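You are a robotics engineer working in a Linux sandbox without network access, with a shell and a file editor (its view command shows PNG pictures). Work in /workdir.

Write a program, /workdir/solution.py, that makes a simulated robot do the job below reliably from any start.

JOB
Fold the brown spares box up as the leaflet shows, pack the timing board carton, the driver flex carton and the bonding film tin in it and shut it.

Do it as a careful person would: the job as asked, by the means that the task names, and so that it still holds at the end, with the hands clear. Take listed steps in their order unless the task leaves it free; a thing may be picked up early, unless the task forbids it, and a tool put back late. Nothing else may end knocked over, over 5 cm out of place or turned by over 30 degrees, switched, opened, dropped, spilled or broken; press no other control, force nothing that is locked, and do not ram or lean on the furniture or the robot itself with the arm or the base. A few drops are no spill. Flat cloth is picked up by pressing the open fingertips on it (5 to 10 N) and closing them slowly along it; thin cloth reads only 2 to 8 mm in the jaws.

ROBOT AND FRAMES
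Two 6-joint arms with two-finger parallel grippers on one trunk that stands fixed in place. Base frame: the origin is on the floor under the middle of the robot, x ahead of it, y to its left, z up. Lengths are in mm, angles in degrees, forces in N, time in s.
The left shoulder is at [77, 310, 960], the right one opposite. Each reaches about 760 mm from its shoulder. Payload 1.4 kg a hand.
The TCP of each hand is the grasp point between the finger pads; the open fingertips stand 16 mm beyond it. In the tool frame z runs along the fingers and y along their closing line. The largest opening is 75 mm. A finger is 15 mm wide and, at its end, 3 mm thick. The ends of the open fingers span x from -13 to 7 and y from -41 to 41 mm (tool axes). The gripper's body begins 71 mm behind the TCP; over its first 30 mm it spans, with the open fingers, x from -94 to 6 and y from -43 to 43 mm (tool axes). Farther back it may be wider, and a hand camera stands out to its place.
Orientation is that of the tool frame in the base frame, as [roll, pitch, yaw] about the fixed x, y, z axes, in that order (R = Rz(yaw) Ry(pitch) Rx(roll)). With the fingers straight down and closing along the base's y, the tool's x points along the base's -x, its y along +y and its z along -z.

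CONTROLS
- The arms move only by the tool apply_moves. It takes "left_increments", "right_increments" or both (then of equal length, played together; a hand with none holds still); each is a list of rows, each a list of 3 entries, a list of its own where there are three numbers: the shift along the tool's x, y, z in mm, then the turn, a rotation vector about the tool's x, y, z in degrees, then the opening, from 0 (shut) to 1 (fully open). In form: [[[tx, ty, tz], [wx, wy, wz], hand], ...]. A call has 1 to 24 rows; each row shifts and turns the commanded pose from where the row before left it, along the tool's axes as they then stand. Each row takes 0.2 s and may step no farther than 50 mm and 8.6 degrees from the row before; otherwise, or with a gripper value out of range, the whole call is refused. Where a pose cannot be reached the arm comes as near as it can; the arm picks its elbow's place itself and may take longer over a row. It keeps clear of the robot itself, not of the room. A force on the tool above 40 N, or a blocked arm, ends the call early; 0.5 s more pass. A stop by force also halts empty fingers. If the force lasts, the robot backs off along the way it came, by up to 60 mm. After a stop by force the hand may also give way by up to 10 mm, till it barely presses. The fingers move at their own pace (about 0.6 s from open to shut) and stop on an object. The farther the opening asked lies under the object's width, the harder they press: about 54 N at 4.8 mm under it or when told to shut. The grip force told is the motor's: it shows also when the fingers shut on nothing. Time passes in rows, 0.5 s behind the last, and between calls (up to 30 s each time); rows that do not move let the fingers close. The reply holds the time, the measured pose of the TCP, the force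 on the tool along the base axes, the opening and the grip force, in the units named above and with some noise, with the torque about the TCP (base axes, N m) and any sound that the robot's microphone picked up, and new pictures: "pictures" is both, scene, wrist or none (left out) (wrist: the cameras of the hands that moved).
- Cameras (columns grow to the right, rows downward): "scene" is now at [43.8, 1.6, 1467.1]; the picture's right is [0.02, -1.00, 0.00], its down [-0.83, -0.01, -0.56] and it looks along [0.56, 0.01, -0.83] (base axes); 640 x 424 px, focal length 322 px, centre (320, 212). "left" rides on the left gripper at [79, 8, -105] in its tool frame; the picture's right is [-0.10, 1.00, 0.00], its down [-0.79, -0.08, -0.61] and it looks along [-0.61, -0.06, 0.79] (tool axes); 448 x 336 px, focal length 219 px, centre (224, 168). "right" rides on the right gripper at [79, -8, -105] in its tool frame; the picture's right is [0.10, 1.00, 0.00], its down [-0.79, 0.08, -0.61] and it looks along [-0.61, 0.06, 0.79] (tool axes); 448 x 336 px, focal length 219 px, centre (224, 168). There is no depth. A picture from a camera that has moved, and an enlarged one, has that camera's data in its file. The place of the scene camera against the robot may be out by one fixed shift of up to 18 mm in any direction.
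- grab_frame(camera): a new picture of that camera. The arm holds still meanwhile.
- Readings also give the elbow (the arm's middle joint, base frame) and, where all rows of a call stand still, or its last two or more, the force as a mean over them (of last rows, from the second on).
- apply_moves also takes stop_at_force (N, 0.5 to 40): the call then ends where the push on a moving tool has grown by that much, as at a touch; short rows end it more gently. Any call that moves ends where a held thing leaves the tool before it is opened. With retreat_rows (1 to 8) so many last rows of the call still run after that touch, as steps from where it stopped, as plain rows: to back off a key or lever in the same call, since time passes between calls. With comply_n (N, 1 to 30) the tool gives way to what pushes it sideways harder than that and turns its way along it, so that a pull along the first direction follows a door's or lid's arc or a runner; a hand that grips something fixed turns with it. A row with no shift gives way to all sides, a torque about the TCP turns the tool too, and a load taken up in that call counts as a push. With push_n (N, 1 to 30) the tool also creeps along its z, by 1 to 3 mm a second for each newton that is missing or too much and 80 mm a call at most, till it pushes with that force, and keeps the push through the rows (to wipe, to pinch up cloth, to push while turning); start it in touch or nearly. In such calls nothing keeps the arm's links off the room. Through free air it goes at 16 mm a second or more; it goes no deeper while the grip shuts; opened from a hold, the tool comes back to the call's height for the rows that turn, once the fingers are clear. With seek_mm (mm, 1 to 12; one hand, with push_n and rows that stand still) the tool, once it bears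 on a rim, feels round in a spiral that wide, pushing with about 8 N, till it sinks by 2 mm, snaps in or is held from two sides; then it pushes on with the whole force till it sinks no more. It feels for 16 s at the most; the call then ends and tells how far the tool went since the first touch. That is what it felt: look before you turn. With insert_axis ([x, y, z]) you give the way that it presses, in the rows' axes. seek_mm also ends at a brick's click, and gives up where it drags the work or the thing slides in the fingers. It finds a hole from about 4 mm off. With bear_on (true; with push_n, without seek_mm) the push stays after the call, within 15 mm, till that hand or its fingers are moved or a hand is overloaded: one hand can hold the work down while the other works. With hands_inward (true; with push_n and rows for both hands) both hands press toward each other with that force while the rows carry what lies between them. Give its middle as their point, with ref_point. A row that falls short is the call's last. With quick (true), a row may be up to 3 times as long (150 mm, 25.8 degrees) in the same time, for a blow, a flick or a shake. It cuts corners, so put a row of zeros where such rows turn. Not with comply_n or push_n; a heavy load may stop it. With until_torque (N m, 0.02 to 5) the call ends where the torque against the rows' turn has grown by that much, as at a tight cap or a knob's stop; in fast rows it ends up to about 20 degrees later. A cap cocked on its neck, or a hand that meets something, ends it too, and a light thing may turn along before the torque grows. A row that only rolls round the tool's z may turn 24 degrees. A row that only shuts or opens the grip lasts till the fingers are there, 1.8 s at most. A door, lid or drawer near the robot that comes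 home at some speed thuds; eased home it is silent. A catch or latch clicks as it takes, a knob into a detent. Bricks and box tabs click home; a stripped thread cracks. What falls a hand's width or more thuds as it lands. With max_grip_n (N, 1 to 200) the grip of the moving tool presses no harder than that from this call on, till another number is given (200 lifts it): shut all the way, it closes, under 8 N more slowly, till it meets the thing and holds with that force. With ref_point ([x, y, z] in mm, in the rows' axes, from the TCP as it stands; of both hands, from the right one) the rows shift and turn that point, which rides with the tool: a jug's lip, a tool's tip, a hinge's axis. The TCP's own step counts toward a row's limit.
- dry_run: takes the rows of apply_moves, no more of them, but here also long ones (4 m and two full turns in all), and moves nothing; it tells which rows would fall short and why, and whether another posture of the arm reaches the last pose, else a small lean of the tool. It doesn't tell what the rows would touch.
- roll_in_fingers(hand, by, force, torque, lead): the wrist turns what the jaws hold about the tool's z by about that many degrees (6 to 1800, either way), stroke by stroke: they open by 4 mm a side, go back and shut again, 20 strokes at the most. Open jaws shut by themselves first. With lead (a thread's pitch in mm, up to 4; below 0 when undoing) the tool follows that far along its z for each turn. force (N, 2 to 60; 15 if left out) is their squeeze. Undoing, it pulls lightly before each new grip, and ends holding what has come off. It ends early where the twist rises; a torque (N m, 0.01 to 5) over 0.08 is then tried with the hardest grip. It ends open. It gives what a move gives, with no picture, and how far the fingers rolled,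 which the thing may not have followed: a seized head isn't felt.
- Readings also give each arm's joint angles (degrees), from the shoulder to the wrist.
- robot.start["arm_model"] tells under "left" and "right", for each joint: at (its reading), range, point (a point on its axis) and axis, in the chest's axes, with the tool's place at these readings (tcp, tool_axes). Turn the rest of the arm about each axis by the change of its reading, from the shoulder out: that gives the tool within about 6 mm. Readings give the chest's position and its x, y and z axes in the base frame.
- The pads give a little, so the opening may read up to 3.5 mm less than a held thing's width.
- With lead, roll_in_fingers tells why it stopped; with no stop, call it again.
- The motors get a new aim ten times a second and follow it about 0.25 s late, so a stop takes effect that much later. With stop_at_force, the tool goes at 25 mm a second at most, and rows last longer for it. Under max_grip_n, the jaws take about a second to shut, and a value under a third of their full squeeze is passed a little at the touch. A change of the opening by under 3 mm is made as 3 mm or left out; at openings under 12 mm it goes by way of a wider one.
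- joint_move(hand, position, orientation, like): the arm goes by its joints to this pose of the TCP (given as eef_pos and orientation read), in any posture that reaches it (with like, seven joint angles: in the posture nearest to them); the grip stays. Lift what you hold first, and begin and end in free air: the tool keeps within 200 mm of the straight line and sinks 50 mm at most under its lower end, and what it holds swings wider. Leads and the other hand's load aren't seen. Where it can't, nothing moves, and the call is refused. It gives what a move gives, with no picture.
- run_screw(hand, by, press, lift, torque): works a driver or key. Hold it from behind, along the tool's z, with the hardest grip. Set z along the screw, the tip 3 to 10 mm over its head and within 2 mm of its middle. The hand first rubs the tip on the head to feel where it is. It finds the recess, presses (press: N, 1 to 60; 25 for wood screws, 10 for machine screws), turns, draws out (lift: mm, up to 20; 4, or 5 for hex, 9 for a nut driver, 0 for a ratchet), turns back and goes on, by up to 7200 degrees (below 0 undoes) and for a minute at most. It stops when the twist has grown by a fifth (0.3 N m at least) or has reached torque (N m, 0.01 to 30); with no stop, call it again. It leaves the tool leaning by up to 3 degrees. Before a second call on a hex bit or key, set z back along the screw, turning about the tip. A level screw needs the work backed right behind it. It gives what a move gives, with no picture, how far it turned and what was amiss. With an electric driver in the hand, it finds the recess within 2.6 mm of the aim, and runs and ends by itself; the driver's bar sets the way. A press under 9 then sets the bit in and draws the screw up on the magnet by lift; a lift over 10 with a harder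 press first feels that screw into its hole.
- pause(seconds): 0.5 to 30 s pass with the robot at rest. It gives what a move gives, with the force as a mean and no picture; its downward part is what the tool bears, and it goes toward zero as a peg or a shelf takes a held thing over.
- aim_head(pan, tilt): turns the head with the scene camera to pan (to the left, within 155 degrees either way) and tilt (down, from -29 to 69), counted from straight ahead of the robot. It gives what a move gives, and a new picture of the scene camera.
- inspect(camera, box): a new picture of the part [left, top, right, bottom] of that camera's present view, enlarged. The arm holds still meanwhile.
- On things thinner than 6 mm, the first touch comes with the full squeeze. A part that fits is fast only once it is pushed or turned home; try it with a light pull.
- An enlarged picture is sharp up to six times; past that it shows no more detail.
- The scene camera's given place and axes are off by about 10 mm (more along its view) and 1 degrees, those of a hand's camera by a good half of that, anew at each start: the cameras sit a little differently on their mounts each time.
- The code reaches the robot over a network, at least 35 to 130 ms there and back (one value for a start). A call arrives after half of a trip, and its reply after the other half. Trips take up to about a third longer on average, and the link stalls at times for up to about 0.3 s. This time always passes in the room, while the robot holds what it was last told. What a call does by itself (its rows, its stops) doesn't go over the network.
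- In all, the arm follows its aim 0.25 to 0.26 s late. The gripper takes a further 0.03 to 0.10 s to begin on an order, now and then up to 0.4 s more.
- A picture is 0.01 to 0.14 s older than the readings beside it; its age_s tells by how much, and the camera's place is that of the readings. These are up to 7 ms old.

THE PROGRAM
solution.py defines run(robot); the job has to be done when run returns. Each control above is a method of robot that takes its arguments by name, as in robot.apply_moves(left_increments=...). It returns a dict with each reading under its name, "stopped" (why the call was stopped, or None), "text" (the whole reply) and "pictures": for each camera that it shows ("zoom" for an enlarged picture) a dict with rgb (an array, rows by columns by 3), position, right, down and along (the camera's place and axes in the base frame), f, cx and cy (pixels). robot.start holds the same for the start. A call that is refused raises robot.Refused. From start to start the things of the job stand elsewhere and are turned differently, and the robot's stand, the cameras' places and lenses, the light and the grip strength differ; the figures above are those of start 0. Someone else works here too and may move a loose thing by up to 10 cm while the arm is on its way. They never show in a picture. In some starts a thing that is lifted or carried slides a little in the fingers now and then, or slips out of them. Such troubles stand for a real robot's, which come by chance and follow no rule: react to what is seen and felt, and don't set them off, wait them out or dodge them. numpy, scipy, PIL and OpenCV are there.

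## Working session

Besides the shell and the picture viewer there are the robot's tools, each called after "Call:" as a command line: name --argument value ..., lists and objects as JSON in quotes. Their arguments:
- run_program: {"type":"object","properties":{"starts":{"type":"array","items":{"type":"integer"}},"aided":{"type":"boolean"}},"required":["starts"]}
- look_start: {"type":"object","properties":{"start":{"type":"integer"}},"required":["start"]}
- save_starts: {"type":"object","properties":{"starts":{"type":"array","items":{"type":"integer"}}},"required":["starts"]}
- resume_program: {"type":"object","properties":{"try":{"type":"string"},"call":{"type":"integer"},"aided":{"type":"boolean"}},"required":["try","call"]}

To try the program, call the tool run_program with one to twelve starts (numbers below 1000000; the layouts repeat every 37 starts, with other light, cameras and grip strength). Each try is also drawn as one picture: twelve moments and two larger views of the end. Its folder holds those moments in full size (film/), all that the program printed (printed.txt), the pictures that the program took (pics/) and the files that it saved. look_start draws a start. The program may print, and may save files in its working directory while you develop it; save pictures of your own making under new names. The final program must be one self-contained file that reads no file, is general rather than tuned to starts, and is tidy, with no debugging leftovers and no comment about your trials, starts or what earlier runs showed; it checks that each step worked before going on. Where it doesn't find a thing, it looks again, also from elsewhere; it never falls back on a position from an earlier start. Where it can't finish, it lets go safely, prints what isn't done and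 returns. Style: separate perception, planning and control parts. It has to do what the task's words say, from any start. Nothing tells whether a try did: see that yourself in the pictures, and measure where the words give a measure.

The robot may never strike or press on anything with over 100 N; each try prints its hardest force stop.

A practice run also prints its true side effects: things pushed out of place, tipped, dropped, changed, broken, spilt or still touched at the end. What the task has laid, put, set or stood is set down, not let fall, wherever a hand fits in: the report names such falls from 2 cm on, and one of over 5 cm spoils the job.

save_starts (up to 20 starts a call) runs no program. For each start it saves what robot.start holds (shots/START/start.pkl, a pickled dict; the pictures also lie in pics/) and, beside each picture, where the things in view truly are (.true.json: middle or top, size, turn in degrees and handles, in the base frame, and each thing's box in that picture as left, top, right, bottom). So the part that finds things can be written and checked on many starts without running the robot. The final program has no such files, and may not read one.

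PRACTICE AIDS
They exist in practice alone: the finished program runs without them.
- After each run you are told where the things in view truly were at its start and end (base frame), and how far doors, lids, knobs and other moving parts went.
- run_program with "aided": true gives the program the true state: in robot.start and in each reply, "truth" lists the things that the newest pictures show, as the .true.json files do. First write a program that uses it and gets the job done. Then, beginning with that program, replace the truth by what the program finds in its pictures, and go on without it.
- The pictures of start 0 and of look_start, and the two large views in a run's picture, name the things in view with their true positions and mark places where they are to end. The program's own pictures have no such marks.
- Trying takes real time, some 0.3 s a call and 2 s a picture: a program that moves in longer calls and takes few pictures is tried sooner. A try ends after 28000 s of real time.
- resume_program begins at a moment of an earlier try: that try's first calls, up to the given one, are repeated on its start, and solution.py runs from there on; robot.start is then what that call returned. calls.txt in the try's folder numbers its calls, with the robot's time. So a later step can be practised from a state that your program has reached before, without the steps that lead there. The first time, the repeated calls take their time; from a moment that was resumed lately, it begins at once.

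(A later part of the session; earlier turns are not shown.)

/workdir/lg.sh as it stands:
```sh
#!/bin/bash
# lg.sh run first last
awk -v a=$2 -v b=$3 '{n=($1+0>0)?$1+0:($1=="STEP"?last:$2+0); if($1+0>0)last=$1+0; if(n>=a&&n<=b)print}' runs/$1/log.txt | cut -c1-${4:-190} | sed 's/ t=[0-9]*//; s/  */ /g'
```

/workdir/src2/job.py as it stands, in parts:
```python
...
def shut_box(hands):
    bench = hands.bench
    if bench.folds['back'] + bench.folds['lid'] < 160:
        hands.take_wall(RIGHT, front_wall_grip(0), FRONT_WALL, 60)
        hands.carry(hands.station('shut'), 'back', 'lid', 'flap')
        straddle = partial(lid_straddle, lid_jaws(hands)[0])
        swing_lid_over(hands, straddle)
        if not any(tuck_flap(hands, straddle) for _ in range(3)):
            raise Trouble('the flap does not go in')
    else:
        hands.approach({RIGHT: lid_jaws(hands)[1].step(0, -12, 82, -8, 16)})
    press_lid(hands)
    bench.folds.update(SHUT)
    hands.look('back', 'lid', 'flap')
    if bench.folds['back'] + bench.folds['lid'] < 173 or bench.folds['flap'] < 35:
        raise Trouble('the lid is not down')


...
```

Call:
run_program --starts '[7,6,8,17,1,3,4,5]' --aided true

```text
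start 7: the program ran to its end; ended at 930 s after 530 calls; force stops 0; side effects: none; picture: runs/077_start7/film.png
truly, at the start (base frame, mm): brown spares box middle [457.0, 12.0, 741.0], turned 97.0 degrees; timing board carton middle [408.0, 247.0, 749.0], turned -86.0 degrees; brown spares box inside top [456.0, 12.0, 743.0], turned 97.0 degrees; driver flex carton middle [314.0, -265.0, 749.0], turned -67.0 degrees; bonding film tin middle [462.0, -260.0, 749.0], turned -99.0 degrees; brown spares box right back ear middle [353.0, 109.0, 741.0], turned to 0.0 degrees (shut 90.0, open 0.0); brown spares box right lid wing middle [265.0, 88.0, 741.0], turned to 0.0 degrees (shut 90.0, open 0.0); brown spares box back wall middle [366.0, 1.0, 741.0], turned to -0.0 degrees (shut 90.0, open 0.0); brown spares box lid middle [280.0, -10.0, 741.0], turned to 0.0 degrees (shut 90.0, open 0.0); brown spares box right side middle [444.0, 120.0, 741.0], turned to 0.0 degrees (shut 90.0, open 0.0); brown spares box left lid wing middle [290.0, -108.0, 741.0], turned to 0.0 degrees (shut 90.0, open 0.0); brown spares box lid flap middle [199.0, -20.0, 741.0], turned to 0.0 degrees (shut 90.0, open 0.0); brown spares box left back ear middle [380.0, -107.0, 741.0], turned to 0.0 degrees (shut 90.0, open 0.0); brown spares box right front ear middle [537.0, 132.0, 741.0], turned to -0.0 degrees (shut 90.0, open 0.0); brown spares box left side middle [471.0, -96.0, 741.0], turned to 0.0 degrees (shut 90.0, open 0.0); brown spares box front wall middle [548.0, 23.0, 741.0], turned to -0.0 degrees (shut 90.0, open 0.0)
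truly, at the end (base frame, mm): brown spares box middle [414.0, -62.0, 741.0], turned -1.0 degrees; timing board carton middle [367.0, -58.0, 752.0], turned -91.0 degrees; brown spares box wall top middle [413.0, -128.0, 787.0], turned to 84.5 degrees (shut 90.0, open 0.0); brown spares box front wall middle [413.0, -131.0, 764.0], turned to 89.4 degrees (shut 90.0, open 0.0); brown spares box inner wall middle [413.0, -124.0, 765.0], turned to 94.7 degrees (shut 90.0, open 0.0); brown spares box lid flap middle [413.0, -119.0, 771.0], turned to 87.6 degrees (shut 90.0, open 0.0); brown spares box left side middle [328.0, -61.0, 764.0], turned to 90.8 degrees (shut 90.0, open 0.0); brown spares box left lid wing middle [332.0, -57.0, 771.0], turned to 89.8 degrees (shut 90.0, open 0.0)
truly, parts that move: brown spares box right back ear turns from 90 (shut) to 0 (open) degrees: 0 at the start, -27.9 to 150.9 on the way, 89.3 at the end; brown spares box right lid wing turns from 90 (shut) to 0 (open) degrees: 0 at the start, 0 to 154.3 on the way, 89.8 at the end; brown spares box back wall turns from 90 (shut) to 0 (open) degrees: -0 at the start, -2.4 to 90.6 on the way, 87.1 at the end; brown spares box lid turns from 90 (shut) to 0 (open) degrees: 0 at the start, -6.1 to 91.7 on the way, 91.6 at the end; brown spares box right side turns from 90 (shut) to 0 (open) degrees: 0 at the start, 0 to 148.2 on the way, 89.1 at the end; brown spares box left lid wing turns from 90 (shut) to 0 (open) degrees: 0 at the start, 0 to 152.4 on the way, 89.8 at the end; brown spares box lid flap turns from 90 (shut) to 0 (open) degrees: 0 at the start, -17.6 to 117.7 on the way, 87.6 at the end; brown spares box left back ear turns from 90 (shut) to 0 (open) degrees: 0 at the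 start, -43.5 to 146.9 on the way, 89.4 at the end
  !! 316 roll_front:350 stopped in row 1 (right hand): the held thing left the tool; the commanded pose is now the measured one
  !! 320 roll_front:352 stopped in row 5 (right hand): the held thing left the tool; the commanded pose is now the measured one
  !! 321 roll_front:352 stopped (right hand): the held thing left the tool; the commanded pose is now the measured one
While trying to pack the timing board carton: the left hand does not hold the timing board carton.
15 shut the box call 530 t=929 (414,-62,-1) Rbe=89 Rw=90 back=87 lid=92 Rs=89 Lw=90 flap=88 Lbe=89 Rfe=90 Ls=91 front=89 top=84 Lfe=90 inner=95

start 6: the program ran to its end; ended at 1008 s after 567 calls; force stops 0; side effects: none; picture: runs/077_start6/film.png
truly, at the start (base frame, mm): brown spares box middle [489.0, 118.0, 741.0], turned -54.0 degrees; timing board carton middle [504.0, 372.0, 749.0], turned -84.0 degrees; brown spares box inside top [490.0, 119.0, 743.0], turned -54.0 degrees; driver flex carton middle [429.0, -100.0, 749.0], turned -99.0 degrees; bonding film tin middle [548.0, -117.0, 749.0], turned -87.0 degrees; brown spares box left front ear middle [349.0, 151.0, 741.0], turned to -0.0 degrees (shut 90.0, open 0.0); brown spares box left side middle [425.0, 207.0, 741.0], turned to 0.0 degrees (shut 90.0, open 0.0); brown spares box front wall middle [415.0, 64.0, 741.0], turned to -0.0 degrees (shut 90.0, open 0.0); brown spares box left back ear middle [499.0, 260.0, 741.0], turned to 0.0 degrees (shut 90.0, open 0.0); brown spares box wall top middle [394.0, 49.0, 741.0], turned to -0.0 degrees (shut 90.0, open 0.0); brown spares box inner wall middle [373.0, 34.0, 741.0], turned to 0.0 degrees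 (shut 90.0, open 0.0); brown spares box back wall middle [563.0, 172.0, 741.0], turned to -0.0 degrees (shut 90.0, open 0.0); brown spares box left lid wing middle [578.0, 304.0, 741.0], turned to 0.0 degrees (shut 90.0, open 0.0); brown spares box right front ear middle [476.0, -25.0, 741.0], turned to -0.0 degrees (shut 90.0, open 0.0); brown spares box right side middle [553.0, 30.0, 741.0], turned to 0.0 degrees (shut 90.0, open 0.0); brown spares box lid middle [633.0, 223.0, 741.0], turned to 0.0 degrees (shut 90.0, open 0.0)
truly, at the end (base frame, mm): brown spares box middle [437.0, -66.0, 741.0], turned -1.0 degrees; timing board carton middle [392.0, -58.0, 752.0], turned -90.0 degrees; brown spares box wall top middle [436.0, -132.0, 787.0], turned to 84.4 degrees (shut 90.0, open 0.0); brown spares box front wall middle [436.0, -135.0, 764.0], turned to 89.4 degrees (shut 90.0, open 0.0); brown spares box inner wall middle [436.0, -128.0, 765.0], turned to 94.7 degrees (shut 90.0, open 0.0); brown spares box lid flap middle [436.0, -124.0, 771.0], turned to 87.6 degrees (shut 90.0, open 0.0); brown spares box left side middle [350.0, -65.0, 764.0], turned to 89.1 degrees (shut 90.0, open 0.0); brown spares box left lid wing middle [354.0, -61.0, 771.0], turned to 89.3 degrees (shut 90.0, open 0.0)
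truly, parts that move: brown spares box left front ear turns from 90 (shut) to 0 (open) degrees: -0 at the start, -27.3 to 159.7 on the way, 89.6 at the end; brown spares box left side turns from 90 (shut) to 0 (open) degrees: 0 at the start, 0 to 147.7 on the way, 89.1 at the end; brown spares box front wall turns from 90 (shut) to 0 (open) degrees: -0 at the start, -0.3 to 90.7 on the way, 89.4 at the end; brown spares box left back ear turns from 90 (shut) to 0 (open) degrees: 0 at the start, -27.8 to 140.6 on the way, 89.3 at the end; brown spares box wall top turns from 90 (shut) to 0 (open) degrees: -0 at the start, -0.1 to 87.4 on the way, 84.4 at the end; brown spares box inner wall turns from 90 (shut) to 0 (open) degrees: 0 at the start, 0 to 111.2 on the way, 94.7 at the end; brown spares box back wall turns from 90 (shut) to 0 (open) degrees: -0 at the start, -2.1 to 90.6 on the way, 87.1 at the end; brown spares box left lid wing turns from 90 (shut) to 0 (open) degrees: 0 at the start, 0 to 152.4 on the way, 89.3 at the end
  !! 296 roll_front:352 stopped in row 5 (right hand): the held thing left the tool; the commanded pose is now the measured one
  !! 297 roll_front:352 stopped (right hand): the held thing left the tool; the commanded pose is now the measured one
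While trying to pack the driver flex carton: the driver flex carton is no longer there.
While trying to shut the box: the flap does not go in.
While trying to shut the box: the right hand does not hold the wall.
15 shut the box call 567 t=1007 (437,-66,-1) Lfe=90 Ls=89 front=89 Lbe=89 top=84 inner=95 back=87 Lw=89 Rfe=90 Rs=89 lid=92 Rbe=89 Rw=90 flap=88

start 8: the program ran to its end; ended at 1231 s after 715 calls; force stops 1, the hardest at 40 N; side effects: none; picture: runs/077_start8/film.png
truly, at the start (base frame, mm): brown spares box middle [494.0, 120.0, 741.0], turned 98.0 degrees; timing board carton middle [452.0, 377.0, 749.0], turned -88.0 degrees; brown spares box inside top [493.0, 120.0, 743.0], turned 98.0 degrees; driver flex carton middle [379.0, -96.0, 749.0], turned -82.0 degrees; bonding film tin middle [482.0, -89.0, 749.0], turned -82.0 degrees; brown spares box right lid wing middle [302.0, 193.0, 741.0], turned to 0.0 degrees (shut 90.0, open 0.0); brown spares box right back ear middle [389.0, 215.0, 741.0], turned to 0.0 degrees (shut 90.0, open 0.0); brown spares box lid middle [318.0, 95.0, 741.0], turned to -0.0 degrees (shut 90.0, open 0.0); brown spares box back wall middle [404.0, 107.0, 741.0], turned to -0.0 degrees (shut 90.0, open 0.0); brown spares box right side middle [479.0, 228.0, 741.0], turned to 0.0 degrees (shut 90.0, open 0.0); brown spares box lid flap middle [237.0, 84.0, 741.0], turned to -0.0 degrees (shut 90.0, open 0.0); brown spares box left lid wing middle [329.0, -3.0, 741.0], turned to 0.0 degrees (shut 90.0, open 0.0); brown spares box left back ear middle [419.0, 0.0, 741.0], turned to 0.0 degrees (shut 90.0, open 0.0); brown spares box right front ear middle [573.0, 241.0, 741.0], turned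 to -0.0 degrees (shut 90.0, open 0.0); brown spares box front wall middle [585.0, 133.0, 741.0], turned to -0.0 degrees (shut 90.0, open 0.0); brown spares box left side middle [509.0, 12.0, 741.0], turned to 0.0 degrees (shut 90.0, open 0.0)
truly, at the end (base frame, mm): brown spares box middle [418.0, -59.0, 741.0], turned 0.0 degrees; timing board carton middle [369.0, -52.0, 752.0], turned -89.0 degrees; brown spares box inside top [418.0, -58.0, 743.0], turned 0.0 degrees; brown spares box wall top middle [418.0, -125.0, 787.0], turned to 80.7 degrees (shut 90.0, open 0.0); brown spares box front wall middle [418.0, -129.0, 764.0], turned to 89.4 degrees (shut 90.0, open 0.0); brown spares box inner wall middle [418.0, -122.0, 765.0], turned to 98.3 degrees (shut 90.0, open 0.0); brown spares box lid flap middle [418.0, -117.0, 769.0], turned to 87.1 degrees (shut 90.0, open 0.0); brown spares box left side middle [332.0, -60.0, 764.0], turned to 91.3 degrees (shut 90.0, open 0.0); brown spares box left lid wing middle [336.0, -55.0, 770.0], turned to 89.5 degrees (shut 90.0, open 0.0)
truly, parts that move: brown spares box right lid wing turns from 90 (shut) to 0 (open) degrees: 0 at the start, -0.2 to 155.6 on the way, 89.7 at the end; brown spares box right back ear turns from 90 (shut) to 0 (open) degrees: 0 at the start, -27.8 to 150.9 on the way, 90 at the end; brown spares box lid turns from 90 (shut) to 0 (open) degrees: -0 at the start, -6 to 92.3 on the way, 92.3 at the end; brown spares box back wall turns from 90 (shut) to 0 (open) degrees: -0 at the start, -2.9 to 90.6 on the way, 87.2 at the end; brown spares box right side turns from 90 (shut) to 0 (open) degrees: 0 at the start, 0 to 148.2 on the way, 89 at the end; brown spares box lid flap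 turns from 90 (shut) to 0 (open) degrees: -0 at the start, -18.3 to 116.6 on the way, 87.1 at the end; brown spares box left lid wing turns from 90 (shut) to 0 (open) degrees: 0 at the start, 0 to 156.1 on the way, 89.5 at the end; brown spares box left back ear turns from 90 (shut) to 0 (open) degrees: 0 at the start, -27.2 to 147 on the way, 89.4 at the end
  !! 121 drag:160 stopped in row 4 (left hand): the force on the tool passed its limit at 40 N (the readings are from after the stop); the commanded pose is now the measured one
While trying to draw the blank into place: a move was cut short (stopped in row 4 (left hand): the force on the tool passed its limit at 40 N (the readings are from after the stop); the commanded pose is now the measured one).
While trying to pack the timing board carton: the timing board carton has met something.
While trying to shut the box: the flap does not go in.
While trying to shut the box: the right hand does not hold the wall.
While trying to shut the box: the flap does not go in.
15 shut the box call 715 t=1230 (418,-59,0) Rw=90 Rbe=90 lid=92 back=87 Rs=89 flap=87 Lw=90 Lbe=89 Rfe=90 front=89 Ls=91 top=81 inner=98 Lfe=90

start 17: the program ran to its end; ended at 924 s after 477 calls; force stops 0; side effects: none; picture: runs/077_start17/film.png
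truly, at the start (base frame, mm): brown spares box middle [458.0, 55.0, 741.0], turned 93.0 degrees; timing board carton middle [395.0, 266.0, 749.0], turned -86.0 degrees; brown spares box inside top [456.0, 55.0, 743.0], turned 93.0 degrees; driver flex carton middle [290.0, -258.0, 749.0], turned -98.0 degrees; bonding film tin middle [463.0, -266.0, 749.0], turned -96.0 degrees; brown spares box left lid wing middle [282.0, -53.0, 741.0], turned to 0.0 degrees (shut 90.0, open 0.0); brown spares box left back ear middle [373.0, -58.0, 741.0], turned to 0.0 degrees (shut 90.0, open 0.0); brown spares box lid middle [280.0, 46.0, 741.0], turned to 0.0 degrees (shut 90.0, open 0.0); brown spares box lid flap middle [198.0, 41.0, 741.0], turned to 0.0 degrees (shut 90.0, open 0.0); brown spares box right lid wing middle [271.0, 144.0, 741.0], turned to 0.0 degrees (shut 90.0, open 0.0); brown spares box left side middle [464.0, -54.0, 741.0], turned to 0.0 degrees (shut 90.0, open 0.0); brown spares box back wall middle [366.0, 50.0, 741.0], turned to -0.0 degrees (shut 90.0, open 0.0); brown spares box right back ear middle [361.0, 159.0, 741.0], turned to 0.0 degrees (shut 90.0, open 0.0); brown spares box right side middle [452.0, 164.0, 741.0], turned to 0.0 degrees (shut 90.0, open 0.0); brown spares box left front ear middle [558.0, -48.0, 741.0], turned to -0.0 degrees (shut 90.0, open 0.0); brown spares box front wall middle [549.0, 60.0, 741.0], turned to -0.0 degrees (shut 90.0, open 0.0)
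truly, at the end (base frame, mm): brown spares box middle [423.0, -26.0, 741.0], turned -55.0 degrees; timing board carton middle [342.0, 319.0, 749.0], turned -86.0 degrees; brown spares box inside top [425.0, -25.0, 743.0], turned -55.0 degrees; driver flex carton middle [290.0, -258.0, 749.0], turned -98.0 degrees; bonding film tin middle [460.0, -303.0, 749.0], turned -95.0 degrees; brown spares box right front ear middle [403.0, -112.0, 765.0], turned to 89.6 degrees (shut 90.0, open 0.0); brown spares box left lid wing middle [505.0, 131.0, 813.0], turned to 89.7 degrees (shut 90.0, open 0.0); brown spares box wall top middle [369.0, -64.0, 787.0], turned to 81.4 degrees (shut 90.0, open 0.0); brown spares box front wall middle [366.0, -66.0, 764.0], turned to 89.4 degrees (shut 90.0, open 0.0); brown spares box inner wall middle [372.0, -62.0, 765.0], turned to 97.5 degrees (shut 90.0, open 0.0)
truly, parts that move: brown spares box left lid wing turns from 90 (shut) to 0 (open) degrees: 0 at the start, 0 to 152.8 on the way, 89.7 at the end; brown spares box left back ear turns from 90 (shut) to 0 (open) degrees: 0 at the start, -26.2 to 145.8 on the way, 86.9 at the end; brown spares box lid turns from 90 (shut) to 0 (open) degrees: 0 at the start, -7.3 to 2.9 on the way, 0.1 at the end; brown spares box lid flap turns from 90 (shut) to 0 (open) degrees: 0 at the start, -18.4 to 124.8 on the way, 42.6 at the end; brown spares box right lid wing turns from 90 (shut) to 0 (open) degrees: 0 at the start, 0 to 155.7 on the way, 89.8 at the end; brown spares box left side turns from 90 (shut) to 0 (open) degrees: 0 at the start, -0.2 to 147.2 on the way, 88.9 at the end; brown spares box back wall turns from 90 (shut) to 0 (open) degrees: -0 at the start, -3.8 to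 49 on the way, 30.6 at the end; brown spares box right back ear turns from 90 (shut) to 0 (open) degrees: 0 at the start, -22.1 to 151 on the way, 90 at the end
  !! 306 roll_front:352 stopped in row 5 (right hand): the held thing left the tool; the commanded pose is now the measured one
  !! 307 roll_front:352 stopped (right hand): the held thing left the tool; the commanded pose is now the measured one
While trying to fold the back wall and the lid: the box does not look as it should.
While trying to fold the back wall and the lid: the box does not look as it should.
While trying to fold the back wall and the lid: the box does not look as it should.
While trying to fold the back wall and the lid: the box does not look as it should.
11 fold the back wall a FAILED call 476 t=919 (423,-26,-55) Lw=90 Lbe=87 flap=43 Rw=90 Ls=89 back=31 Rbe=90 Rs=89 Lfe=90 front=89 Rfe=90 top=81 inner=98

start 1: the program ran to its end; ended at 296 s after 187 calls; force stops 0; side effects: none; picture: runs/077_start1/film.png
truly, at the start (base frame, mm): brown spares box middle [379.0, -12.0, 741.0], turned -109.0 degrees; timing board carton middle [462.0, 298.0, 749.0], turned -92.0 degrees; brown spares box inside top [381.0, -12.0, 743.0], turned -109.0 degrees; driver flex carton middle [338.0, -260.0, 749.0], turned -70.0 degrees; bonding film tin middle [502.0, -273.0, 749.0], turned -72.0 degrees; brown spares box inner wall middle [244.0, 34.0, 741.0], turned to -0.0 degrees (shut 90.0, open 0.0); brown spares box wall top middle [268.0, 26.0, 741.0], turned to -0.0 degrees (shut 90.0, open 0.0); brown spares box front wall middle [292.0, 18.0, 741.0], turned to -0.0 degrees (shut 90.0, open 0.0); brown spares box left front ear middle [325.0, 122.0, 741.0],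 turned to -0.0 degrees (shut 90.0, open 0.0); brown spares box right side middle [345.0, -115.0, 741.0], turned to 0.0 degrees (shut 90.0, open 0.0); brown spares box right front ear middle [255.0, -85.0, 741.0], turned to -0.0 degrees (shut 90.0, open 0.0); brown spares box right back ear middle [431.0, -144.0, 741.0], turned to 0.0 degrees (shut 90.0, open 0.0); brown spares box left side middle [414.0, 92.0, 741.0], turned to 0.0 degrees (shut 90.0, open 0.0); brown spares box back wall middle [466.0, -41.0, 741.0], turned to -0.0 degrees (shut 90.0, open 0.0); brown spares box right lid wing middle [520.0, -163.0, 741.0], turned to 0.0 degrees (shut 90.0, open 0.0); brown spares box left back ear middle [501.0, 63.0, 741.0], turned to 0.0 degrees (shut 90.0, open 0.0)
truly, at the end (base frame, mm): brown spares box middle [451.0, 253.0, 742.0], turned -106.0 degrees; timing board carton middle [479.0, 385.0, 749.0], turned -105.0 degrees; brown spares box inside top [452.0, 252.0, 743.0], turned -106.0 degrees; driver flex carton middle [338.0, -260.0, 749.0], turned -70.0 degrees; bonding film tin middle [502.0, -273.0, 749.0], turned -72.0 degrees; brown spares box left front ear middle [394.0, 376.0, 765.0], turned to -38.6 degrees (shut 90.0, open 0.0); brown spares box inner wall middle [313.0, 292.0, 742.0], turned to -0.0 degrees (shut 90.0, open 0.0); brown spares box wall top middle [338.0, 285.0, 742.0], turned to -0.0 degrees (shut 90.0, open 0.0); brown spares box front wall middle [362.0, 278.0, 742.0], turned to 0.0 degrees (shut 90.0, open 0.0); brown spares box left side middle [474.0, 334.0, 764.0], turned to 94.8 degrees (shut 90.0, open 0.0); brown spares box right front ear middle [334.0, 188.0, 762.0], turned to -0.3 degrees (shut 90.0, open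 0.0); brown spares box left back ear middle [561.0, 326.0, 765.0], turned to -39.3 degrees (shut 90.0, open 0.0); brown spares box right side middle [425.0, 162.0, 763.0], turned to 68.7 degrees (shut 90.0, open 0.0); brown spares box back wall middle [539.0, 228.0, 742.0], turned to 0.0 degrees (shut 90.0, open 0.0); brown spares box right back ear middle [512.0, 137.0, 762.0], turned to -0.2 degrees (shut 90.0, open 0.0)
truly, parts that move: brown spares box inner wall turns from 90 (shut) to 0 (open) degrees: -0 at the start, -0 to -0 on the way, -0 at the end; brown spares box wall top turns from 90 (shut) to 0 (open) degrees: -0 at the start, -0 to -0 on the way, -0 at the end; brown spares box front wall turns from 90 (shut) to 0 (open) degrees: -0 at the start, -0 to 0.3 on the way, 0 at the end; brown spares box left front ear turns from 90 (shut) to 0 (open) degrees: -0 at the start, -75.8 to -0 on the way, -38.6 at the end; brown spares box right side turns from 90 (shut) to 0 (open) degrees: 0 at the start, 0 to 134.4 on the way, 68.7 at the end; brown spares box right front ear turns from 90 (shut) to 0 (open) degrees: -0 at the start, -0.3 to -0 on the way, -0.3 at the end; brown spares box right back ear turns from 90 (shut) to 0 (open) degrees: 0 at the start, -0.2 to 0.4 on the way, -0.2 at the end; brown spares box left side turns from 90 (shut) to 0 (open) degrees: 0 at the start, 0 to 162.1 on the way, 94.8 at the end
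While trying to set the sides upright: a finger has slipped over its side.
While trying to set the sides upright: a finger has slipped over its side.
While trying to set the sides upright: a finger has slipped over its side.
While trying to set the sides upright: a finger has slipped over its side.
7 set the sides uprigh FAILED call 185 t=290 (451,253,-106) Lfe=-39 Rs=69 Ls=95 Lbe=-39

start 3: the program ran to its end; ended at 1016 s after 607 calls; force stops 0; side effects: none; picture: runs/077_start3/film.png
truly, at the start (base frame, mm): brown spares box middle [407.0, 166.0, 741.0], turned -100.0 degrees; timing board carton middle [461.0, 406.0, 749.0], turned 76.0 degrees; brown spares box inside top [409.0, 166.0, 743.0], turned -100.0 degrees; driver flex carton middle [338.0, -117.0, 749.0], turned -95.0 degrees; bonding film tin middle [478.0, -114.0, 749.0], turned -91.0 degrees; brown spares box right front ear middle [296.0, 74.0, 741.0], turned to -0.0 degrees (shut 90.0, open 0.0); brown spares box right side middle [389.0, 58.0, 741.0], turned to 0.0 degrees (shut 90.0, open 0.0); brown spares box left front ear middle [332.0, 289.0, 741.0], turned to -0.0 degrees (shut 90.0, open 0.0); brown spares box wall top middle [291.0, 186.0, 741.0], turned to -0.0 degrees (shut 90.0, open 0.0); brown spares box front wall middle [317.0, 181.0, 741.0], turned to -0.0 degrees (shut 90.0, open 0.0); brown spares box inner wall middle [266.0, 190.0, 741.0], turned to 0.0 degrees (shut 90.0, open 0.0); brown spares box left side middle [425.0, 274.0, 741.0], turned to 0.0 degrees (shut 90.0, open 0.0); brown spares box right back ear middle [478.0, 43.0, 741.0], turned to 0.0 degrees (shut 90.0, open 0.0); brown spares box left back ear middle [515.0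, 258.0, 741.0], turned to 0.0 degrees (shut 90.0, open 0.0); brown spares box back wall middle [497.0, 151.0, 741.0], turned to -0.0 degrees (shut 90.0, open 0.0); brown spares box right lid wing middle [569.0, 38.0, 741.0], turned to 0.0 degrees (shut 90.0, open 0.0)
truly, at the end (base frame, mm): brown spares box middle [424.0, -69.0, 741.0], turned 3.0 degrees; timing board carton middle [376.0, -68.0, 752.0], turned 94.0 degrees; brown spares box inside top [424.0, -67.0, 743.0], turned 3.0 degrees; driver flex carton middle [459.0, -34.0, 752.0], turned -88.0 degrees; bonding film tin middle [463.0, -97.0, 752.0], turned -30.0 degrees; brown spares box wall top middle [427.0, -135.0, 787.0], turned to 77.7 degrees (shut 90.0, open 0.0); brown spares box front wall middle [427.0, -138.0, 764.0], turned to 89.5 degrees (shut 90.0, open 0.0); brown spares box inner wall middle [426.0, -131.0, 766.0], turned to 101.2 degrees (shut 90.0, open 0.0); brown spares box left side middle [337.0, -72.0, 764.0], turned to 88.8 degrees (shut 90.0, open 0.0)
truly, parts that move: brown spares box right front ear turns from 90 (shut) to 0 (open) degrees: -0 at the start, -27.8 to 159.1 on the way, 89.6 at the end; brown spares box right side turns from 90 (shut) to 0 (open) degrees: 0 at the start, -0.2 to 148.2 on the way, 88.9 at the end; brown spares box left front ear turns from 90 (shut) to 0 (open) degrees: -0 at the start, -27.8 to 159.5 on the way, 89.6 at the end; brown spares box wall top turns from 90 (shut) to 0 (open) degrees: -0 at the start, -0.1 to 86.6 on the way, 77.7 at the end; brown spares box front wall turns from 90 (shut) to 0 (open) degrees: -0 at the start, -0 to 90.7 on the way, 89.5 at the end; brown spares box inner wall turns from 90 (shut) to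 0 (open) degrees: 0 at the start, 0 to 111.1 on the way, 101.2 at the end; brown spares box left side turns from 90 (shut) to 0 (open) degrees: 0 at the start, 0 to 148.2 on the way, 88.8 at the end; brown spares box right back ear turns from 90 (shut) to 0 (open) degrees: 0 at the start, -27.8 to 151.2 on the way, 90 at the end
  !! 300 roll_front:350 stopped in row 1 (right hand): the held thing left the tool; the commanded pose is now the measured one
While trying to shut the box: the flap does not go in.
While trying to shut the box: the lid is not down.
While trying to shut the box: the flap does not go in.
While trying to shut the box: the box does not look as it should.
15 shut the box FAILED call 607 t=1015 (424,-69,3) Rfe=90 Rs=89 Lfe=90 top=78 front=90 inner=101 Ls=89 Rbe=90 Lbe=87 back=65 Rw=90 Lw=90 lid=43 flap=46

start 4: the program ran to its end; ended at 1072 s after 617 calls; force stops 1, the hardest at 40 N; side effects: none; picture: runs/077_start4/film.png
truly, at the start (base frame, mm): brown spares box middle [348.0, 131.0, 741.0], turned -126.0 degrees; timing board carton middle [395.0, 363.0, 749.0], turned -85.0 degrees; brown spares box inside top [350.0, 130.0, 743.0], turned -126.0 degrees; driver flex carton middle [351.0, -154.0, 749.0], turned -127.0 degrees; bonding film tin middle [448.0, -160.0, 749.0], turned -64.0 degrees; brown spares box front wall middle [274.0, 186.0, 741.0], turned to -0.0 degrees (shut 90.0, open 0.0); brown spares box wall top middle [253.0, 201.0, 741.0], turned to -0.0 degrees (shut 90.0, open 0.0); brown spares box inner wall middle [233.0, 216.0, 741.0], turned to 0.0 degrees (shut 90.0, open 0.0); brown spares box right front ear middle [208.0, 99.0, 741.0], turned to -0.0 degrees (shut 90.0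, open 0.0); brown spares box right side middle [284.0, 43.0, 741.0], turned to 0.0 degrees (shut 90.0, open 0.0); brown spares box left front ear middle [337.0, 275.0, 741.0], turned to -0.0 degrees (shut 90.0, open 0.0); brown spares box left side middle [413.0, 219.0, 741.0], turned to 0.0 degrees (shut 90.0, open 0.0); brown spares box back wall middle [422.0, 77.0, 741.0], turned to -0.0 degrees (shut 90.0, open 0.0); brown spares box right back ear middle [357.0, -11.0, 741.0], turned to 0.0 degrees (shut 90.0, open 0.0); brown spares box left back ear middle [486.0, 165.0, 741.0], turned to 0.0 degrees (shut 90.0, open 0.0); brown spares box lid middle [492.0, 26.0, 741.0], turned to 0.0 degrees (shut 90.0, open 0.0)
truly, at the end (base frame, mm): brown spares box middle [429.0, -118.0, 741.0], turned -3.0 degrees; timing board carton middle [380.0, -106.0, 752.0], turned -90.0 degrees; brown spares box inside top [429.0, -116.0, 743.0], turned -3.0 degrees; driver flex carton middle [466.0, -89.0, 752.0], turned -92.0 degrees; bonding film tin middle [464.0, -145.0, 752.0], turned -8.0 degrees; brown spares box wall top middle [426.0, -184.0, 787.0], turned to 81.3 degrees (shut 90.0, open 0.0); brown spares box front wall middle [426.0, -187.0, 764.0], turned to 89.4 degrees (shut 90.0, open 0.0); brown spares box inner wall middle [426.0, -180.0, 765.0], turned to 97.7 degrees (shut 90.0, open 0.0); brown spares box left side middle [342.0, -114.0, 764.0], turned to 89.0 degrees (shut 90.0, open 0.0); brown spares box lid flap middle [431.0, -72.0, 906.0], turned to 57.7 degrees (shut 90.0, open 0.0); brown spares box left lid wing middle [350.0, -51.0, 837.0], turned to 88.9 degrees (shut 90.0, open 0.0)
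truly, parts that move: brown spares box front wall turns from 90 (shut) to 0 (open) degrees: -0 at the start, -0.2 to 90.7 on the way, 89.4 at the end; brown spares box wall top turns from 90 (shut) to 0 (open) degrees: -0 at the start, -0.1 to 88.5 on the way, 81.3 at the end; brown spares box inner wall turns from 90 (shut) to 0 (open) degrees: 0 at the start, 0 to 111.9 on the way, 97.7 at the end; brown spares box right front ear turns from 90 (shut) to 0 (open) degrees: -0 at the start, -24.1 to 159.7 on the way, 89.6 at the end; brown spares box right side turns from 90 (shut) to 0 (open) degrees: 0 at the start, 0 to 146.6 on the way, 89 at the end; brown spares box left front ear turns from 90 (shut) to 0 (open) degrees: -0 at the start, -26.3 to 159.7 on the way, 89.6 at the end; brown spares box left side turns from 90 (shut) to 0 (open) degrees: 0 at the start, 0 to 147.4 on the way, 89 at the end; brown spares box back wall turns from 90 (shut) to 0 (open) degrees: -0 at the start, -2.3 to 90.6 on the way, 52.1 at the end
While trying to fold the back wall and the lid: the box does not look as it should.
While trying to fold the back wall and the lid: the box has slid in the fingers.
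  !! 406 take_wall:59 stopped in row 1 (right hand): the force on the tool passed its limit at 40 N (the readings are from after the stop); the commanded pose is now the measured one
While trying to fold the back wall and the lid: a move was cut short (stopped in row 1 (right hand): the force on the tool passed its limit at 40 N (the readings are from after the stop); the commanded pose is now the measured one).
While trying to shut the box: the lid is not down.
While trying to shut the box: the lid is not down.
  !! 604 swing_lid_over:615 stopped in row 3 (right hand): the held thing left the tool; the commanded pose is now the measured one
While trying to shut the box: the box does not look as it should.
While trying to shut the box: the box does not look as it should.
15 shut the box FAILED call 617 t=1072 (429,-118,-3) front=89 top=81 inner=98 Rfe=90 Rs=89 Lfe=90 Ls=89 back=52 Rbe=88 Lbe=87 lid=53 Lw=89 Rw=88 flap=58

start 5: the program ran to its end; ended at 923 s after 516 calls; force stops 3, the hardest at 49 N; side effects: none; picture: runs/077_start5/film.png
truly, at the start (base frame, mm): brown spares box middle [351.0, 27.0, 741.0], turned -99.0 degrees; timing board carton middle [399.0, 249.0, 749.0], turned -89.0 degrees; brown spares box inside top [352.0, 27.0, 743.0], turned -99.0 degrees; driver flex carton middle [311.0, -301.0, 749.0], turned -111.0 degrees; bonding film tin middle [433.0, -314.0, 749.0], turned -80.0 degrees; brown spares box front wall middle [260.0, 43.0, 741.0], turned to -0.0 degrees (shut 90.0, open 0.0); brown spares box wall top middle [235.0, 47.0, 741.0], turned to -0.0 degrees (shut 90.0, open 0.0); brown spares box inner wall middle [210.0, 51.0, 741.0], turned to -0.0 degrees (shut 90.0, open 0.0); brown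 spares box right front ear middle [240.0, -65.0, 741.0], turned to -0.0 degrees (shut 90.0, open 0.0); brown spares box left front ear middle [276.0, 150.0, 741.0], turned to -0.0 degrees (shut 90.0, open 0.0); brown spares box right side middle [333.0, -80.0, 741.0], turned to 0.0 degrees (shut 90.0, open 0.0); brown spares box left side middle [369.0, 135.0, 741.0], turned to 0.0 degrees (shut 90.0, open 0.0); brown spares box back wall middle [441.0, 12.0, 741.0], turned to -0.0 degrees (shut 90.0, open 0.0); brown spares box right back ear middle [423.0, -95.0, 741.0], turned to 0.0 degrees (shut 90.0, open 0.0); brown spares box left back ear middle [459.0, 120.0, 741.0], turned to 0.0 degrees (shut 90.0, open 0.0); brown spares box lid middle [527.0, -2.0, 741.0], turned to -0.0 degrees (shut 90.0, open 0.0)
truly, at the end (base frame, mm): brown spares box middle [397.0, -6.0, 741.0], turned 3.0 degrees; timing board carton middle [354.0, 6.0, 752.0], turned -90.0 degrees; brown spares box inside top [396.0, -4.0, 743.0], turned 3.0 degrees; driver flex carton middle [430.0, 35.0, 752.0], turned -89.0 degrees; bonding film tin middle [437.0, -14.0, 752.0], turned -26.0 degrees; brown spares box lid flap middle [392.0, 72.0, 912.0], turned to 50.9 degrees (shut 90.0, open 0.0); brown spares box lid middle [391.0, 91.0, 837.0], turned to 48.3 degrees (shut 90.0, open 0.0); brown spares box right lid wing middle [474.0, 78.0, 839.0], turned to 90.3 degrees (shut 90.0, open 0.0); brown spares box left lid wing middle [310.0, 70.0, 839.0], turned to 90.0 degrees (shut 90.0, open 0.0); brown spares box wall top middle [400.0, -72.0, 787.0], turned to 88.1 degrees (shut 90.0, open 0.0); brown spares box inner wall middle [400.0, -68.0, 765.0], turned to 91.0 degrees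 (shut 90.0, open 0.0); brown spares box front wall middle [400.0, -75.0, 764.0], turned to 89.3 degrees (shut 90.0, open 0.0); brown spares box right side middle [483.0, -1.0, 764.0], turned to 89.3 degrees (shut 90.0, open 0.0); brown spares box right back ear middle [454.0, 64.0, 764.0], turned to 88.1 degrees (shut 90.0, open 0.0); brown spares box left side middle [310.0, -10.0, 764.0], turned to 89.4 degrees (shut 90.0, open 0.0); brown spares box back wall middle [392.0, 79.0, 758.0], turned to 45.2 degrees (shut 90.0, open 0.0)
truly, parts that move: brown spares box front wall turns from 90 (shut) to 0 (open) degrees: -0 at the start, -0 to 90.7 on the way, 89.3 at the end; brown spares box wall top turns from 90 (shut) to 0 (open) degrees: -0 at the start, -0 to 90.1 on the way, 88.1 at the end; brown spares box inner wall turns from 90 (shut) to 0 (open) degrees: -0 at the start, -0 to 111.9 on the way, 91 at the end; brown spares box right front ear turns from 90 (shut) to 0 (open) degrees: -0 at the start, -27.8 to 158.6 on the way, 89.6 at the end; brown spares box left front ear turns from 90 (shut) to 0 (open) degrees: -0 at the start, -35.9 to 160.8 on the way, 89.6 at the end; brown spares box right side turns from 90 (shut) to 0 (open) degrees: 0 at the start, 0 to 147.8 on the way, 89.3 at the end; brown spares box left side turns from 90 (shut) to 0 (open) degrees: 0 at the start, 0 to 150.2 on the way, 89.4 at the end; brown spares box back wall turns from 90 (shut) to 0 (open) degrees: -0 at the start, -3.4 to 90.6 on the way, 45.2 at the end
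While setting the timing board carton aside: the timing board carton is no longer there.
  !! 240 roll_front:352 stopped in row 5 (right hand): the held thing left the tool; the commanded pose is now the measured one
  !! 241 roll_front:352 stopped (right hand): the held thing left the tool; the commanded pose is now the measured one
While trying to shut the box: the flap does not go in.
  !! 459 carry:79 stopped in row 1 (right hand): the force on the tool passed its limit at 49 N (the readings are from after the stop); the commanded pose is now the measured one
While trying to shut the box: a thing has slipped out of the fingers.
  !! 475 carry:79 stopped in row 1 (right hand): the force on the tool passed its limit at 49 N (the readings are from after the stop); the commanded pose is now the measured one
While trying to shut the box: a thing has slipped out of the fingers.
While trying to shut the box: a move was cut short (out of reach).
15 shut the box FAILED call 513 t=918 (395,-4,4) front=89 top=88 inner=91 Rfe=90 Lfe=90 Rs=89 Ls=90 back=80 Rbe=89 Lbe=89 lid=62 Lw=90 Rw=90 flap=48
  !! 514 run:6 stopped in row 13 (left hand): the force on the tool passed its limit at 40 N (the readings are from after the stop) (hand on the other arm); the commanded pose is now the measured one
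```

```bash
cd /workdir; for s in 6 8 3; do echo == $s; n=$(grep "STEP 14" runs/077_start$s/log.txt | sed 's/.*call \([0-9]*\).*/\1/'); ./lg.sh 077_start$s $n 900 230 | grep -E "LOOK|swing_lid|tuck|press_lid" | sed 's/swing_lid_over/sw/; s/tuck_flap/tk/; s/ F\[[^]]*\]//g; s/ w[0-9.]*//g' | sed -n '1p;4p;7,21p' | cut -c1-150; done
```

```text
== 6
 LOOK 461 carry:81 share 0.76 [-12.9 6.9] -0.3 back 27/30 lid 2/-0 flap 50/51
464 sw:607 Lbe=90 back=91 lid=16 (433,-69,-1) |l [1 53 97] miss[1 -2 -2]
467 sw:613 lid=56 (435,-66,0) |l [-1 29 74] miss[-1 2 -8] |r [-1 -71 34] miss[-1 -1 -2]
468 sw:615 (435,-67,0) |r [-1 -102 56] miss[-1 2 1]
469 tk:621 lid=62 (432,-74,-1) |l [-3 20 69] miss[-3 -1 -4] |r [-1 -114 95] miss[-1 0 -0]
 LOOK 471 tk:623 share 0.58 [-14.4 5. ] 0.7 lid 62/62 flap 53/51
472 tk:626 (432,-74,-1) |r [-0 -89 83] miss[-0 1 -0]
473 tk:633 (432,-74,-1) |l [-0 36 64] miss[-3 -1 -4] |r [-2 -80 81] miss[-2 0 -2]
474 tk:633 flap=60 (433,-74,-1) |l [-1 39 61] miss[-3 -1 -5] |r [-2 -77 76] miss[-2 1 -1]
475 tk:633 flap=69 (433,-74,-1) |l [-1 41 60] miss[-3 -1 -5] |r [-1 -74 71] miss[-1 -0 -1]
476 tk:633 flap=79 (433,-74,-1) |l [-0 44 58] miss[-3 -1 -5] |r [-1 -68 66] miss[-1 -0 -1]
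477 tk:633 flap=91 (433,-74,-1) |l [-0 45 57] miss[-3 -1 -4] |r [-1 -61 62] miss[-1 0 -1]
478 tk:633 (433,-74,-1) |l [-0 45 58] miss[-3 -1 -4] |r [-1 -60 60] miss[-1 2 2]
479 tk:633 back=88 lid=66 (433,-74,-1) |l [-1 44 58] miss[-3 -1 -4] |r [-1 -59 55] miss[-1 3 2]
480 tk:636 back=91 flap=105 (433,-73,-1) |l [0 44 58] miss[-2 1 5] |r [0 -51 47] miss[0 1 -1]
481 tk:638 (434,-74,-1) |l [1 37 61] miss[-2 -1 10]
482 tk:640 lid=56 flap=59 (434,-79,-1) |l [3 24 77] miss[0 -6 4] |r [-1 -111 96] miss[-1 3 1]
== 8
 LOOK 522 carry:81 share 0.82 [ 0.5 -1.4] -0.9 back 26/29 lid 3/-0 flap 50/50
525 sw:607 lid=11 back=91 Lbe=90 (423,-64,0) |l [-4 53 97] miss[-4 -1 -2]
528 sw:613 lid=52 (425,-58,1) |l [-5 30 76] miss[-5 2 -7] |r [-4 -70 33] miss[-4 0 -3]
529 sw:615 (425,-59,1) |r [-1 -103 55] miss[-1 1 0]
530 tk:621 lid=58 (424,-65,1) |l [-6 21 70] miss[-6 0 -4] |r [-1 -114 95] miss[-1 -0 -0]
 LOOK 532 tk:623 share 0.66 [-0.5 -1.7] -0.2 lid 59/58 flap 49/50
533 tk:626 (424,-65,1) |r [-1 -91 92] miss[-1 -3 -1]
534 tk:627 (424,-65,1) |r [-1 -88 92] miss[-1 0 -1]
535 tk:633 (424,-65,1) |l [-8 34 65] miss[-6 -1 -4] |r [-1 -78 93] miss[-1 1 0]
536 tk:633 flap=63 (424,-65,1) |l [-8 36 62] miss[-6 -1 -4] |r [-1 -75 85] miss[-1 2 -1]
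537 tk:633 flap=72 (424,-65,1) |l [-8 39 60] miss[-6 -1 -4] |r [-1 -71 80] miss[-1 2 -0]
538 tk:633 flap=82 (424,-65,1) |l [-8 41 59] miss[-6 -1 -4] |r [-1 -67 75] miss[-1 1 -0]
539 tk:633 flap=92 (424,-65,1) |l [-8 43 57] miss[-6 -1 -4] |r [-1 -61 71] miss[-1 1 0]
540 tk:633 lid=64 back=88 flap=84 (424,-63,1) |l [-9 42 58] miss[-7 -2 -4] |r [-1 -60 59] miss[-1 2 1]
541 tk:633 flap=80 (424,-63,1) |l [-9 41 58] miss[-7 -2 -4] |r [-1 -60 54] miss[-1 2 1]
542 tk:636 back=91 flap=101 inner=98 (425,-62,2) |l [-9 40 59] miss[-6 0 6] |r [1 -50 43] miss[1 2 -5]
543 tk:638 lid=66 flap=104 (424,-64,1) |l [-9 34 61] miss[-6 -1 10]
== 3
 LOOK 464 carry:81 share 0.74 [-0.2 -6.8] -0.8 back 27/29 lid 2/-0 flap 50/50
467 sw:607 Lbe=90 back=91 lid=12 (425,-60,1,tilt 1) |l [-3 52 95] miss[-3 -2 -4]
470 sw:613 lid=51 (427,-52,1) |l [-3 28 78] miss[-3 1 -4] |r [-2 -71 32] miss[-2 -0 -4]
471 sw:615 (427,-53,1) |r [1 -103 55] miss[1 1 -0]
472 tk:621 lid=58 (428,-57,1) |l [-3 21 71] miss[-3 0 -2] |r [2 -112 96] miss[2 2 1]
 LOOK 474 tk:623 share 0.58 [-3. -6.6] -0.7 lid 59/58 flap 49/50
475 tk:626 (428,-57,1) |r [-2 -87 91] miss[-2 1 -2]
476 tk:627 (428,-57,1) |r [-1 -87 93] miss[-1 1 -1]
477 tk:633 flap=53 (428,-57,1) |l [-6 32 67] miss[-3 0 -1] |r [-2 -79 94] miss[-2 1 0]
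478 tk:633 flap=60 (428,-57,1) |l [-7 35 65] miss[-3 0 -1] |r [-2 -76 89] miss[-2 1 2]
479 tk:633 flap=76 (428,-57,1) |l [-7 37 63] miss[-3 0 -1] |r [-2 -70 80] miss[-2 3 -0]
480 tk:633 flap=83 (428,-57,1) |l [-6 40 61] miss[-3 0 -1] |r [-1 -67 77] miss[-1 1 1]
481 tk:633 flap=96 (428,-57,1) |l [-6 42 60] miss[-3 0 -1] |r [-1 -59 72] miss[-1 2 0]
482 tk:633 back=88 lid=64 flap=89 (428,-54,2) |l [-7 40 59] miss[-3 -0 -2] |r [-1 -58 60] miss[-1 4 2]
483 tk:633 flap=84 (428,-54,2) |l [-7 40 59] miss[-3 -1 -2] |r [-1 -58 55] miss[-1 4 2]
484 tk:636 inner=98 back=91 flap=105 (428,-55,2) |l [-6 36 60] miss[-3 -1 7] |r [1 -51 43] miss[1 1 -5]
485 tk:638 lid=65 (429,-56,2) |l [-6 32 62] miss[-3 -1 11]
```

```bash
cd /workdir; for s in 4 5; do echo == $s; n=$(grep "STEP 14" runs/077_start$s/log.txt | sed 's/.*call \([0-9]*\).*/\1/'); echo $n; ./lg.sh 077_start$s $n 900 230 | grep -E "LOOK|swing_lid|tuck|press_lid" | sed 's/swing_lid_over/sw/; s/tuck_flap/tk/; s/ F\[[^]]*\]//g; s/ w[0-9.]*//g' | sed -n '1p;9,10p;16,29p' | cut -c1-150; done; grep -h "STEP 14" runs/077_start{6,8,3}/log.txt | cut -c1-50
```

```text
== 4
502
 LOOK 514 carry:81 share 0.82 [-2.1 0.1] 0.5 back 41/41 lid 0/-0 flap 124/104
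522 tk:621 lid=59 (422,-69,-1) |l [-3 21 71] miss[-3 -1 -2] |r [1 -115 95] miss[1 -1 0]
 LOOK 524 tk:623 share 0.58 [-3.9 1.2] 1.3 lid 61/59 flap 98/104
530 tk:633 (422,-69,-1) |l [0 40 60] miss[-3 -1 -2] |r [-0 -60 67] miss[-0 4 -0]
531 tk:633 (422,-70,-1) |l [0 42 59] miss[-3 -2 -2] |r [-0 -59 66] miss[-0 3 -0]
532 tk:633 (422,-70,-1) |l [-0 41 60] miss[-3 -2 -2] |r [-1 -60 58] miss[-1 2 0]
533 tk:633 (422,-70,-1) |l [-0 41 60] miss[-3 -2 -2] |r [-1 -60 53] miss[-1 2 -0]
534 tk:636 lid=76 flap=123 (422,-65,0) |l [0 36 52] miss[-3 -3 -1] |r [-2 -47 50] miss[-2 5 2]
535 tk:638 (422,-65,0) |l [0 33 53] miss[-3 -3 2]
536 tk:643 lid=81 flap=103 (422,-66,0) |l [-0 18 55] miss[-3 -2 -1] |r [-1 -56 80] miss[-1 1 -2]
537 press_lid:653 lid=89 (422,-66,0) |r [-0 -57 47] miss[-0 -0 0]
538 press_lid:656 (422,-66,0) |l [-11 26 107] miss[1 -0 0]
539 press_lid:657 back=75 Lbe=88 lid=60 (422,-66,0) |r [-0 -90 98] miss[-0 -1 -2]
 LOOK 542 shut_box:586 share 0.88 [-2.4 1. ] -0.1 back 53/75 lid 51/60 flap 107/103
 LOOK 544 attempt:689 share 0.88 [-2.3 1. ] -0.1 back 53/75 lid 51/60 flap 107/103
 LOOK 554 carry:81 share 0.85 [-1.7 5.7] 0.8 back 58/51 lid 44/51 flap 110/103
555 sw:604 (424,-62,-1,tilt 1) |l [-1 172 92] miss[-1 -0 -1]
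== 5
375
 LOOK 388 carry:81 share 0.90 [ 0.4 -8.6] -0.6 back 28/29 lid 2/-0 flap 49/50
396 tk:621 lid=59 (422,-58,0) |l [-4 19 72] miss[-4 -2 -1] |r [-1 -115 96] miss[-1 -1 1]
 LOOK 398 tk:623 share 0.83 [-1.4 -7.9] -1.3 lid 61/60 flap 49/50
404 tk:633 lid=61 flap=95 (422,-58,0) |l [-4 41 59] miss[-4 -2 -2] |r [-1 -60 66] miss[-1 1 -0]
405 tk:633 back=88 lid=65 flap=92 (422,-57,0) |l [-4 40 59] miss[-4 -2 -2] |r [-1 -60 59] miss[-1 2 1]
406 tk:633 flap=88 (422,-56,0) |l [-4 40 59] miss[-4 -2 -3] |r [-1 -59 55] miss[-1 3 2]
407 tk:636 back=91 flap=107 (423,-57,0) |l [-3 38 60] miss[-4 -1 7] |r [0 -51 45] miss[0 1 -3]
408 tk:638 lid=67 (423,-58,0) |l [-2 31 63] miss[-3 -3 11]
409 tk:640 lid=56 flap=61 (422,-61,-1) |l [-3 21 77] miss[-4 -6 4] |r [-2 -112 96] miss[-2 2 1]
410 tk:621 (422,-61,-1) |l [-3 21 76] miss[-4 -5 3] |r [-2 -115 94] miss[-2 -1 -1]
 LOOK 412 tk:623 share 0.92 [-0.9 -8.3] -0.8 lid 57/57 flap 61/61
413 tk:626 (422,-61,-1) |r [-3 -85 88] miss[-3 -1 -2]
414 tk:627 (422,-61,-1) |r [-1 -84 88] miss[-1 -0 -1]
415 tk:633 (422,-61,-1) |l [-5 30 71] miss[-5 -6 3] |r [2 -74 90] miss[2 1 0]
416 tk:633 flap=72 (422,-61,-1) |l [-4 35 69] miss[-4 -5 3] |r [3 -70 84] miss[3 2 -1]
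417 tk:633 back=89 lid=58 flap=76 (422,-61,-1) |l [-4 37 67] miss[-4 -5 2] |r [2 -66 82] miss[2 3 0]
418 tk:633 flap=80 (422,-61,-1) |l [-4 39 65] miss[-4 -5 2] |r [2 -64 79] miss[2 2 1]
STEP 14 pack the bonding fil call 448 t=828 (433,-
STEP 14 pack the bonding fil call 509 t=937 (463,-
STEP 14 pack the bonding fil call 455 t=801 (417,-
```

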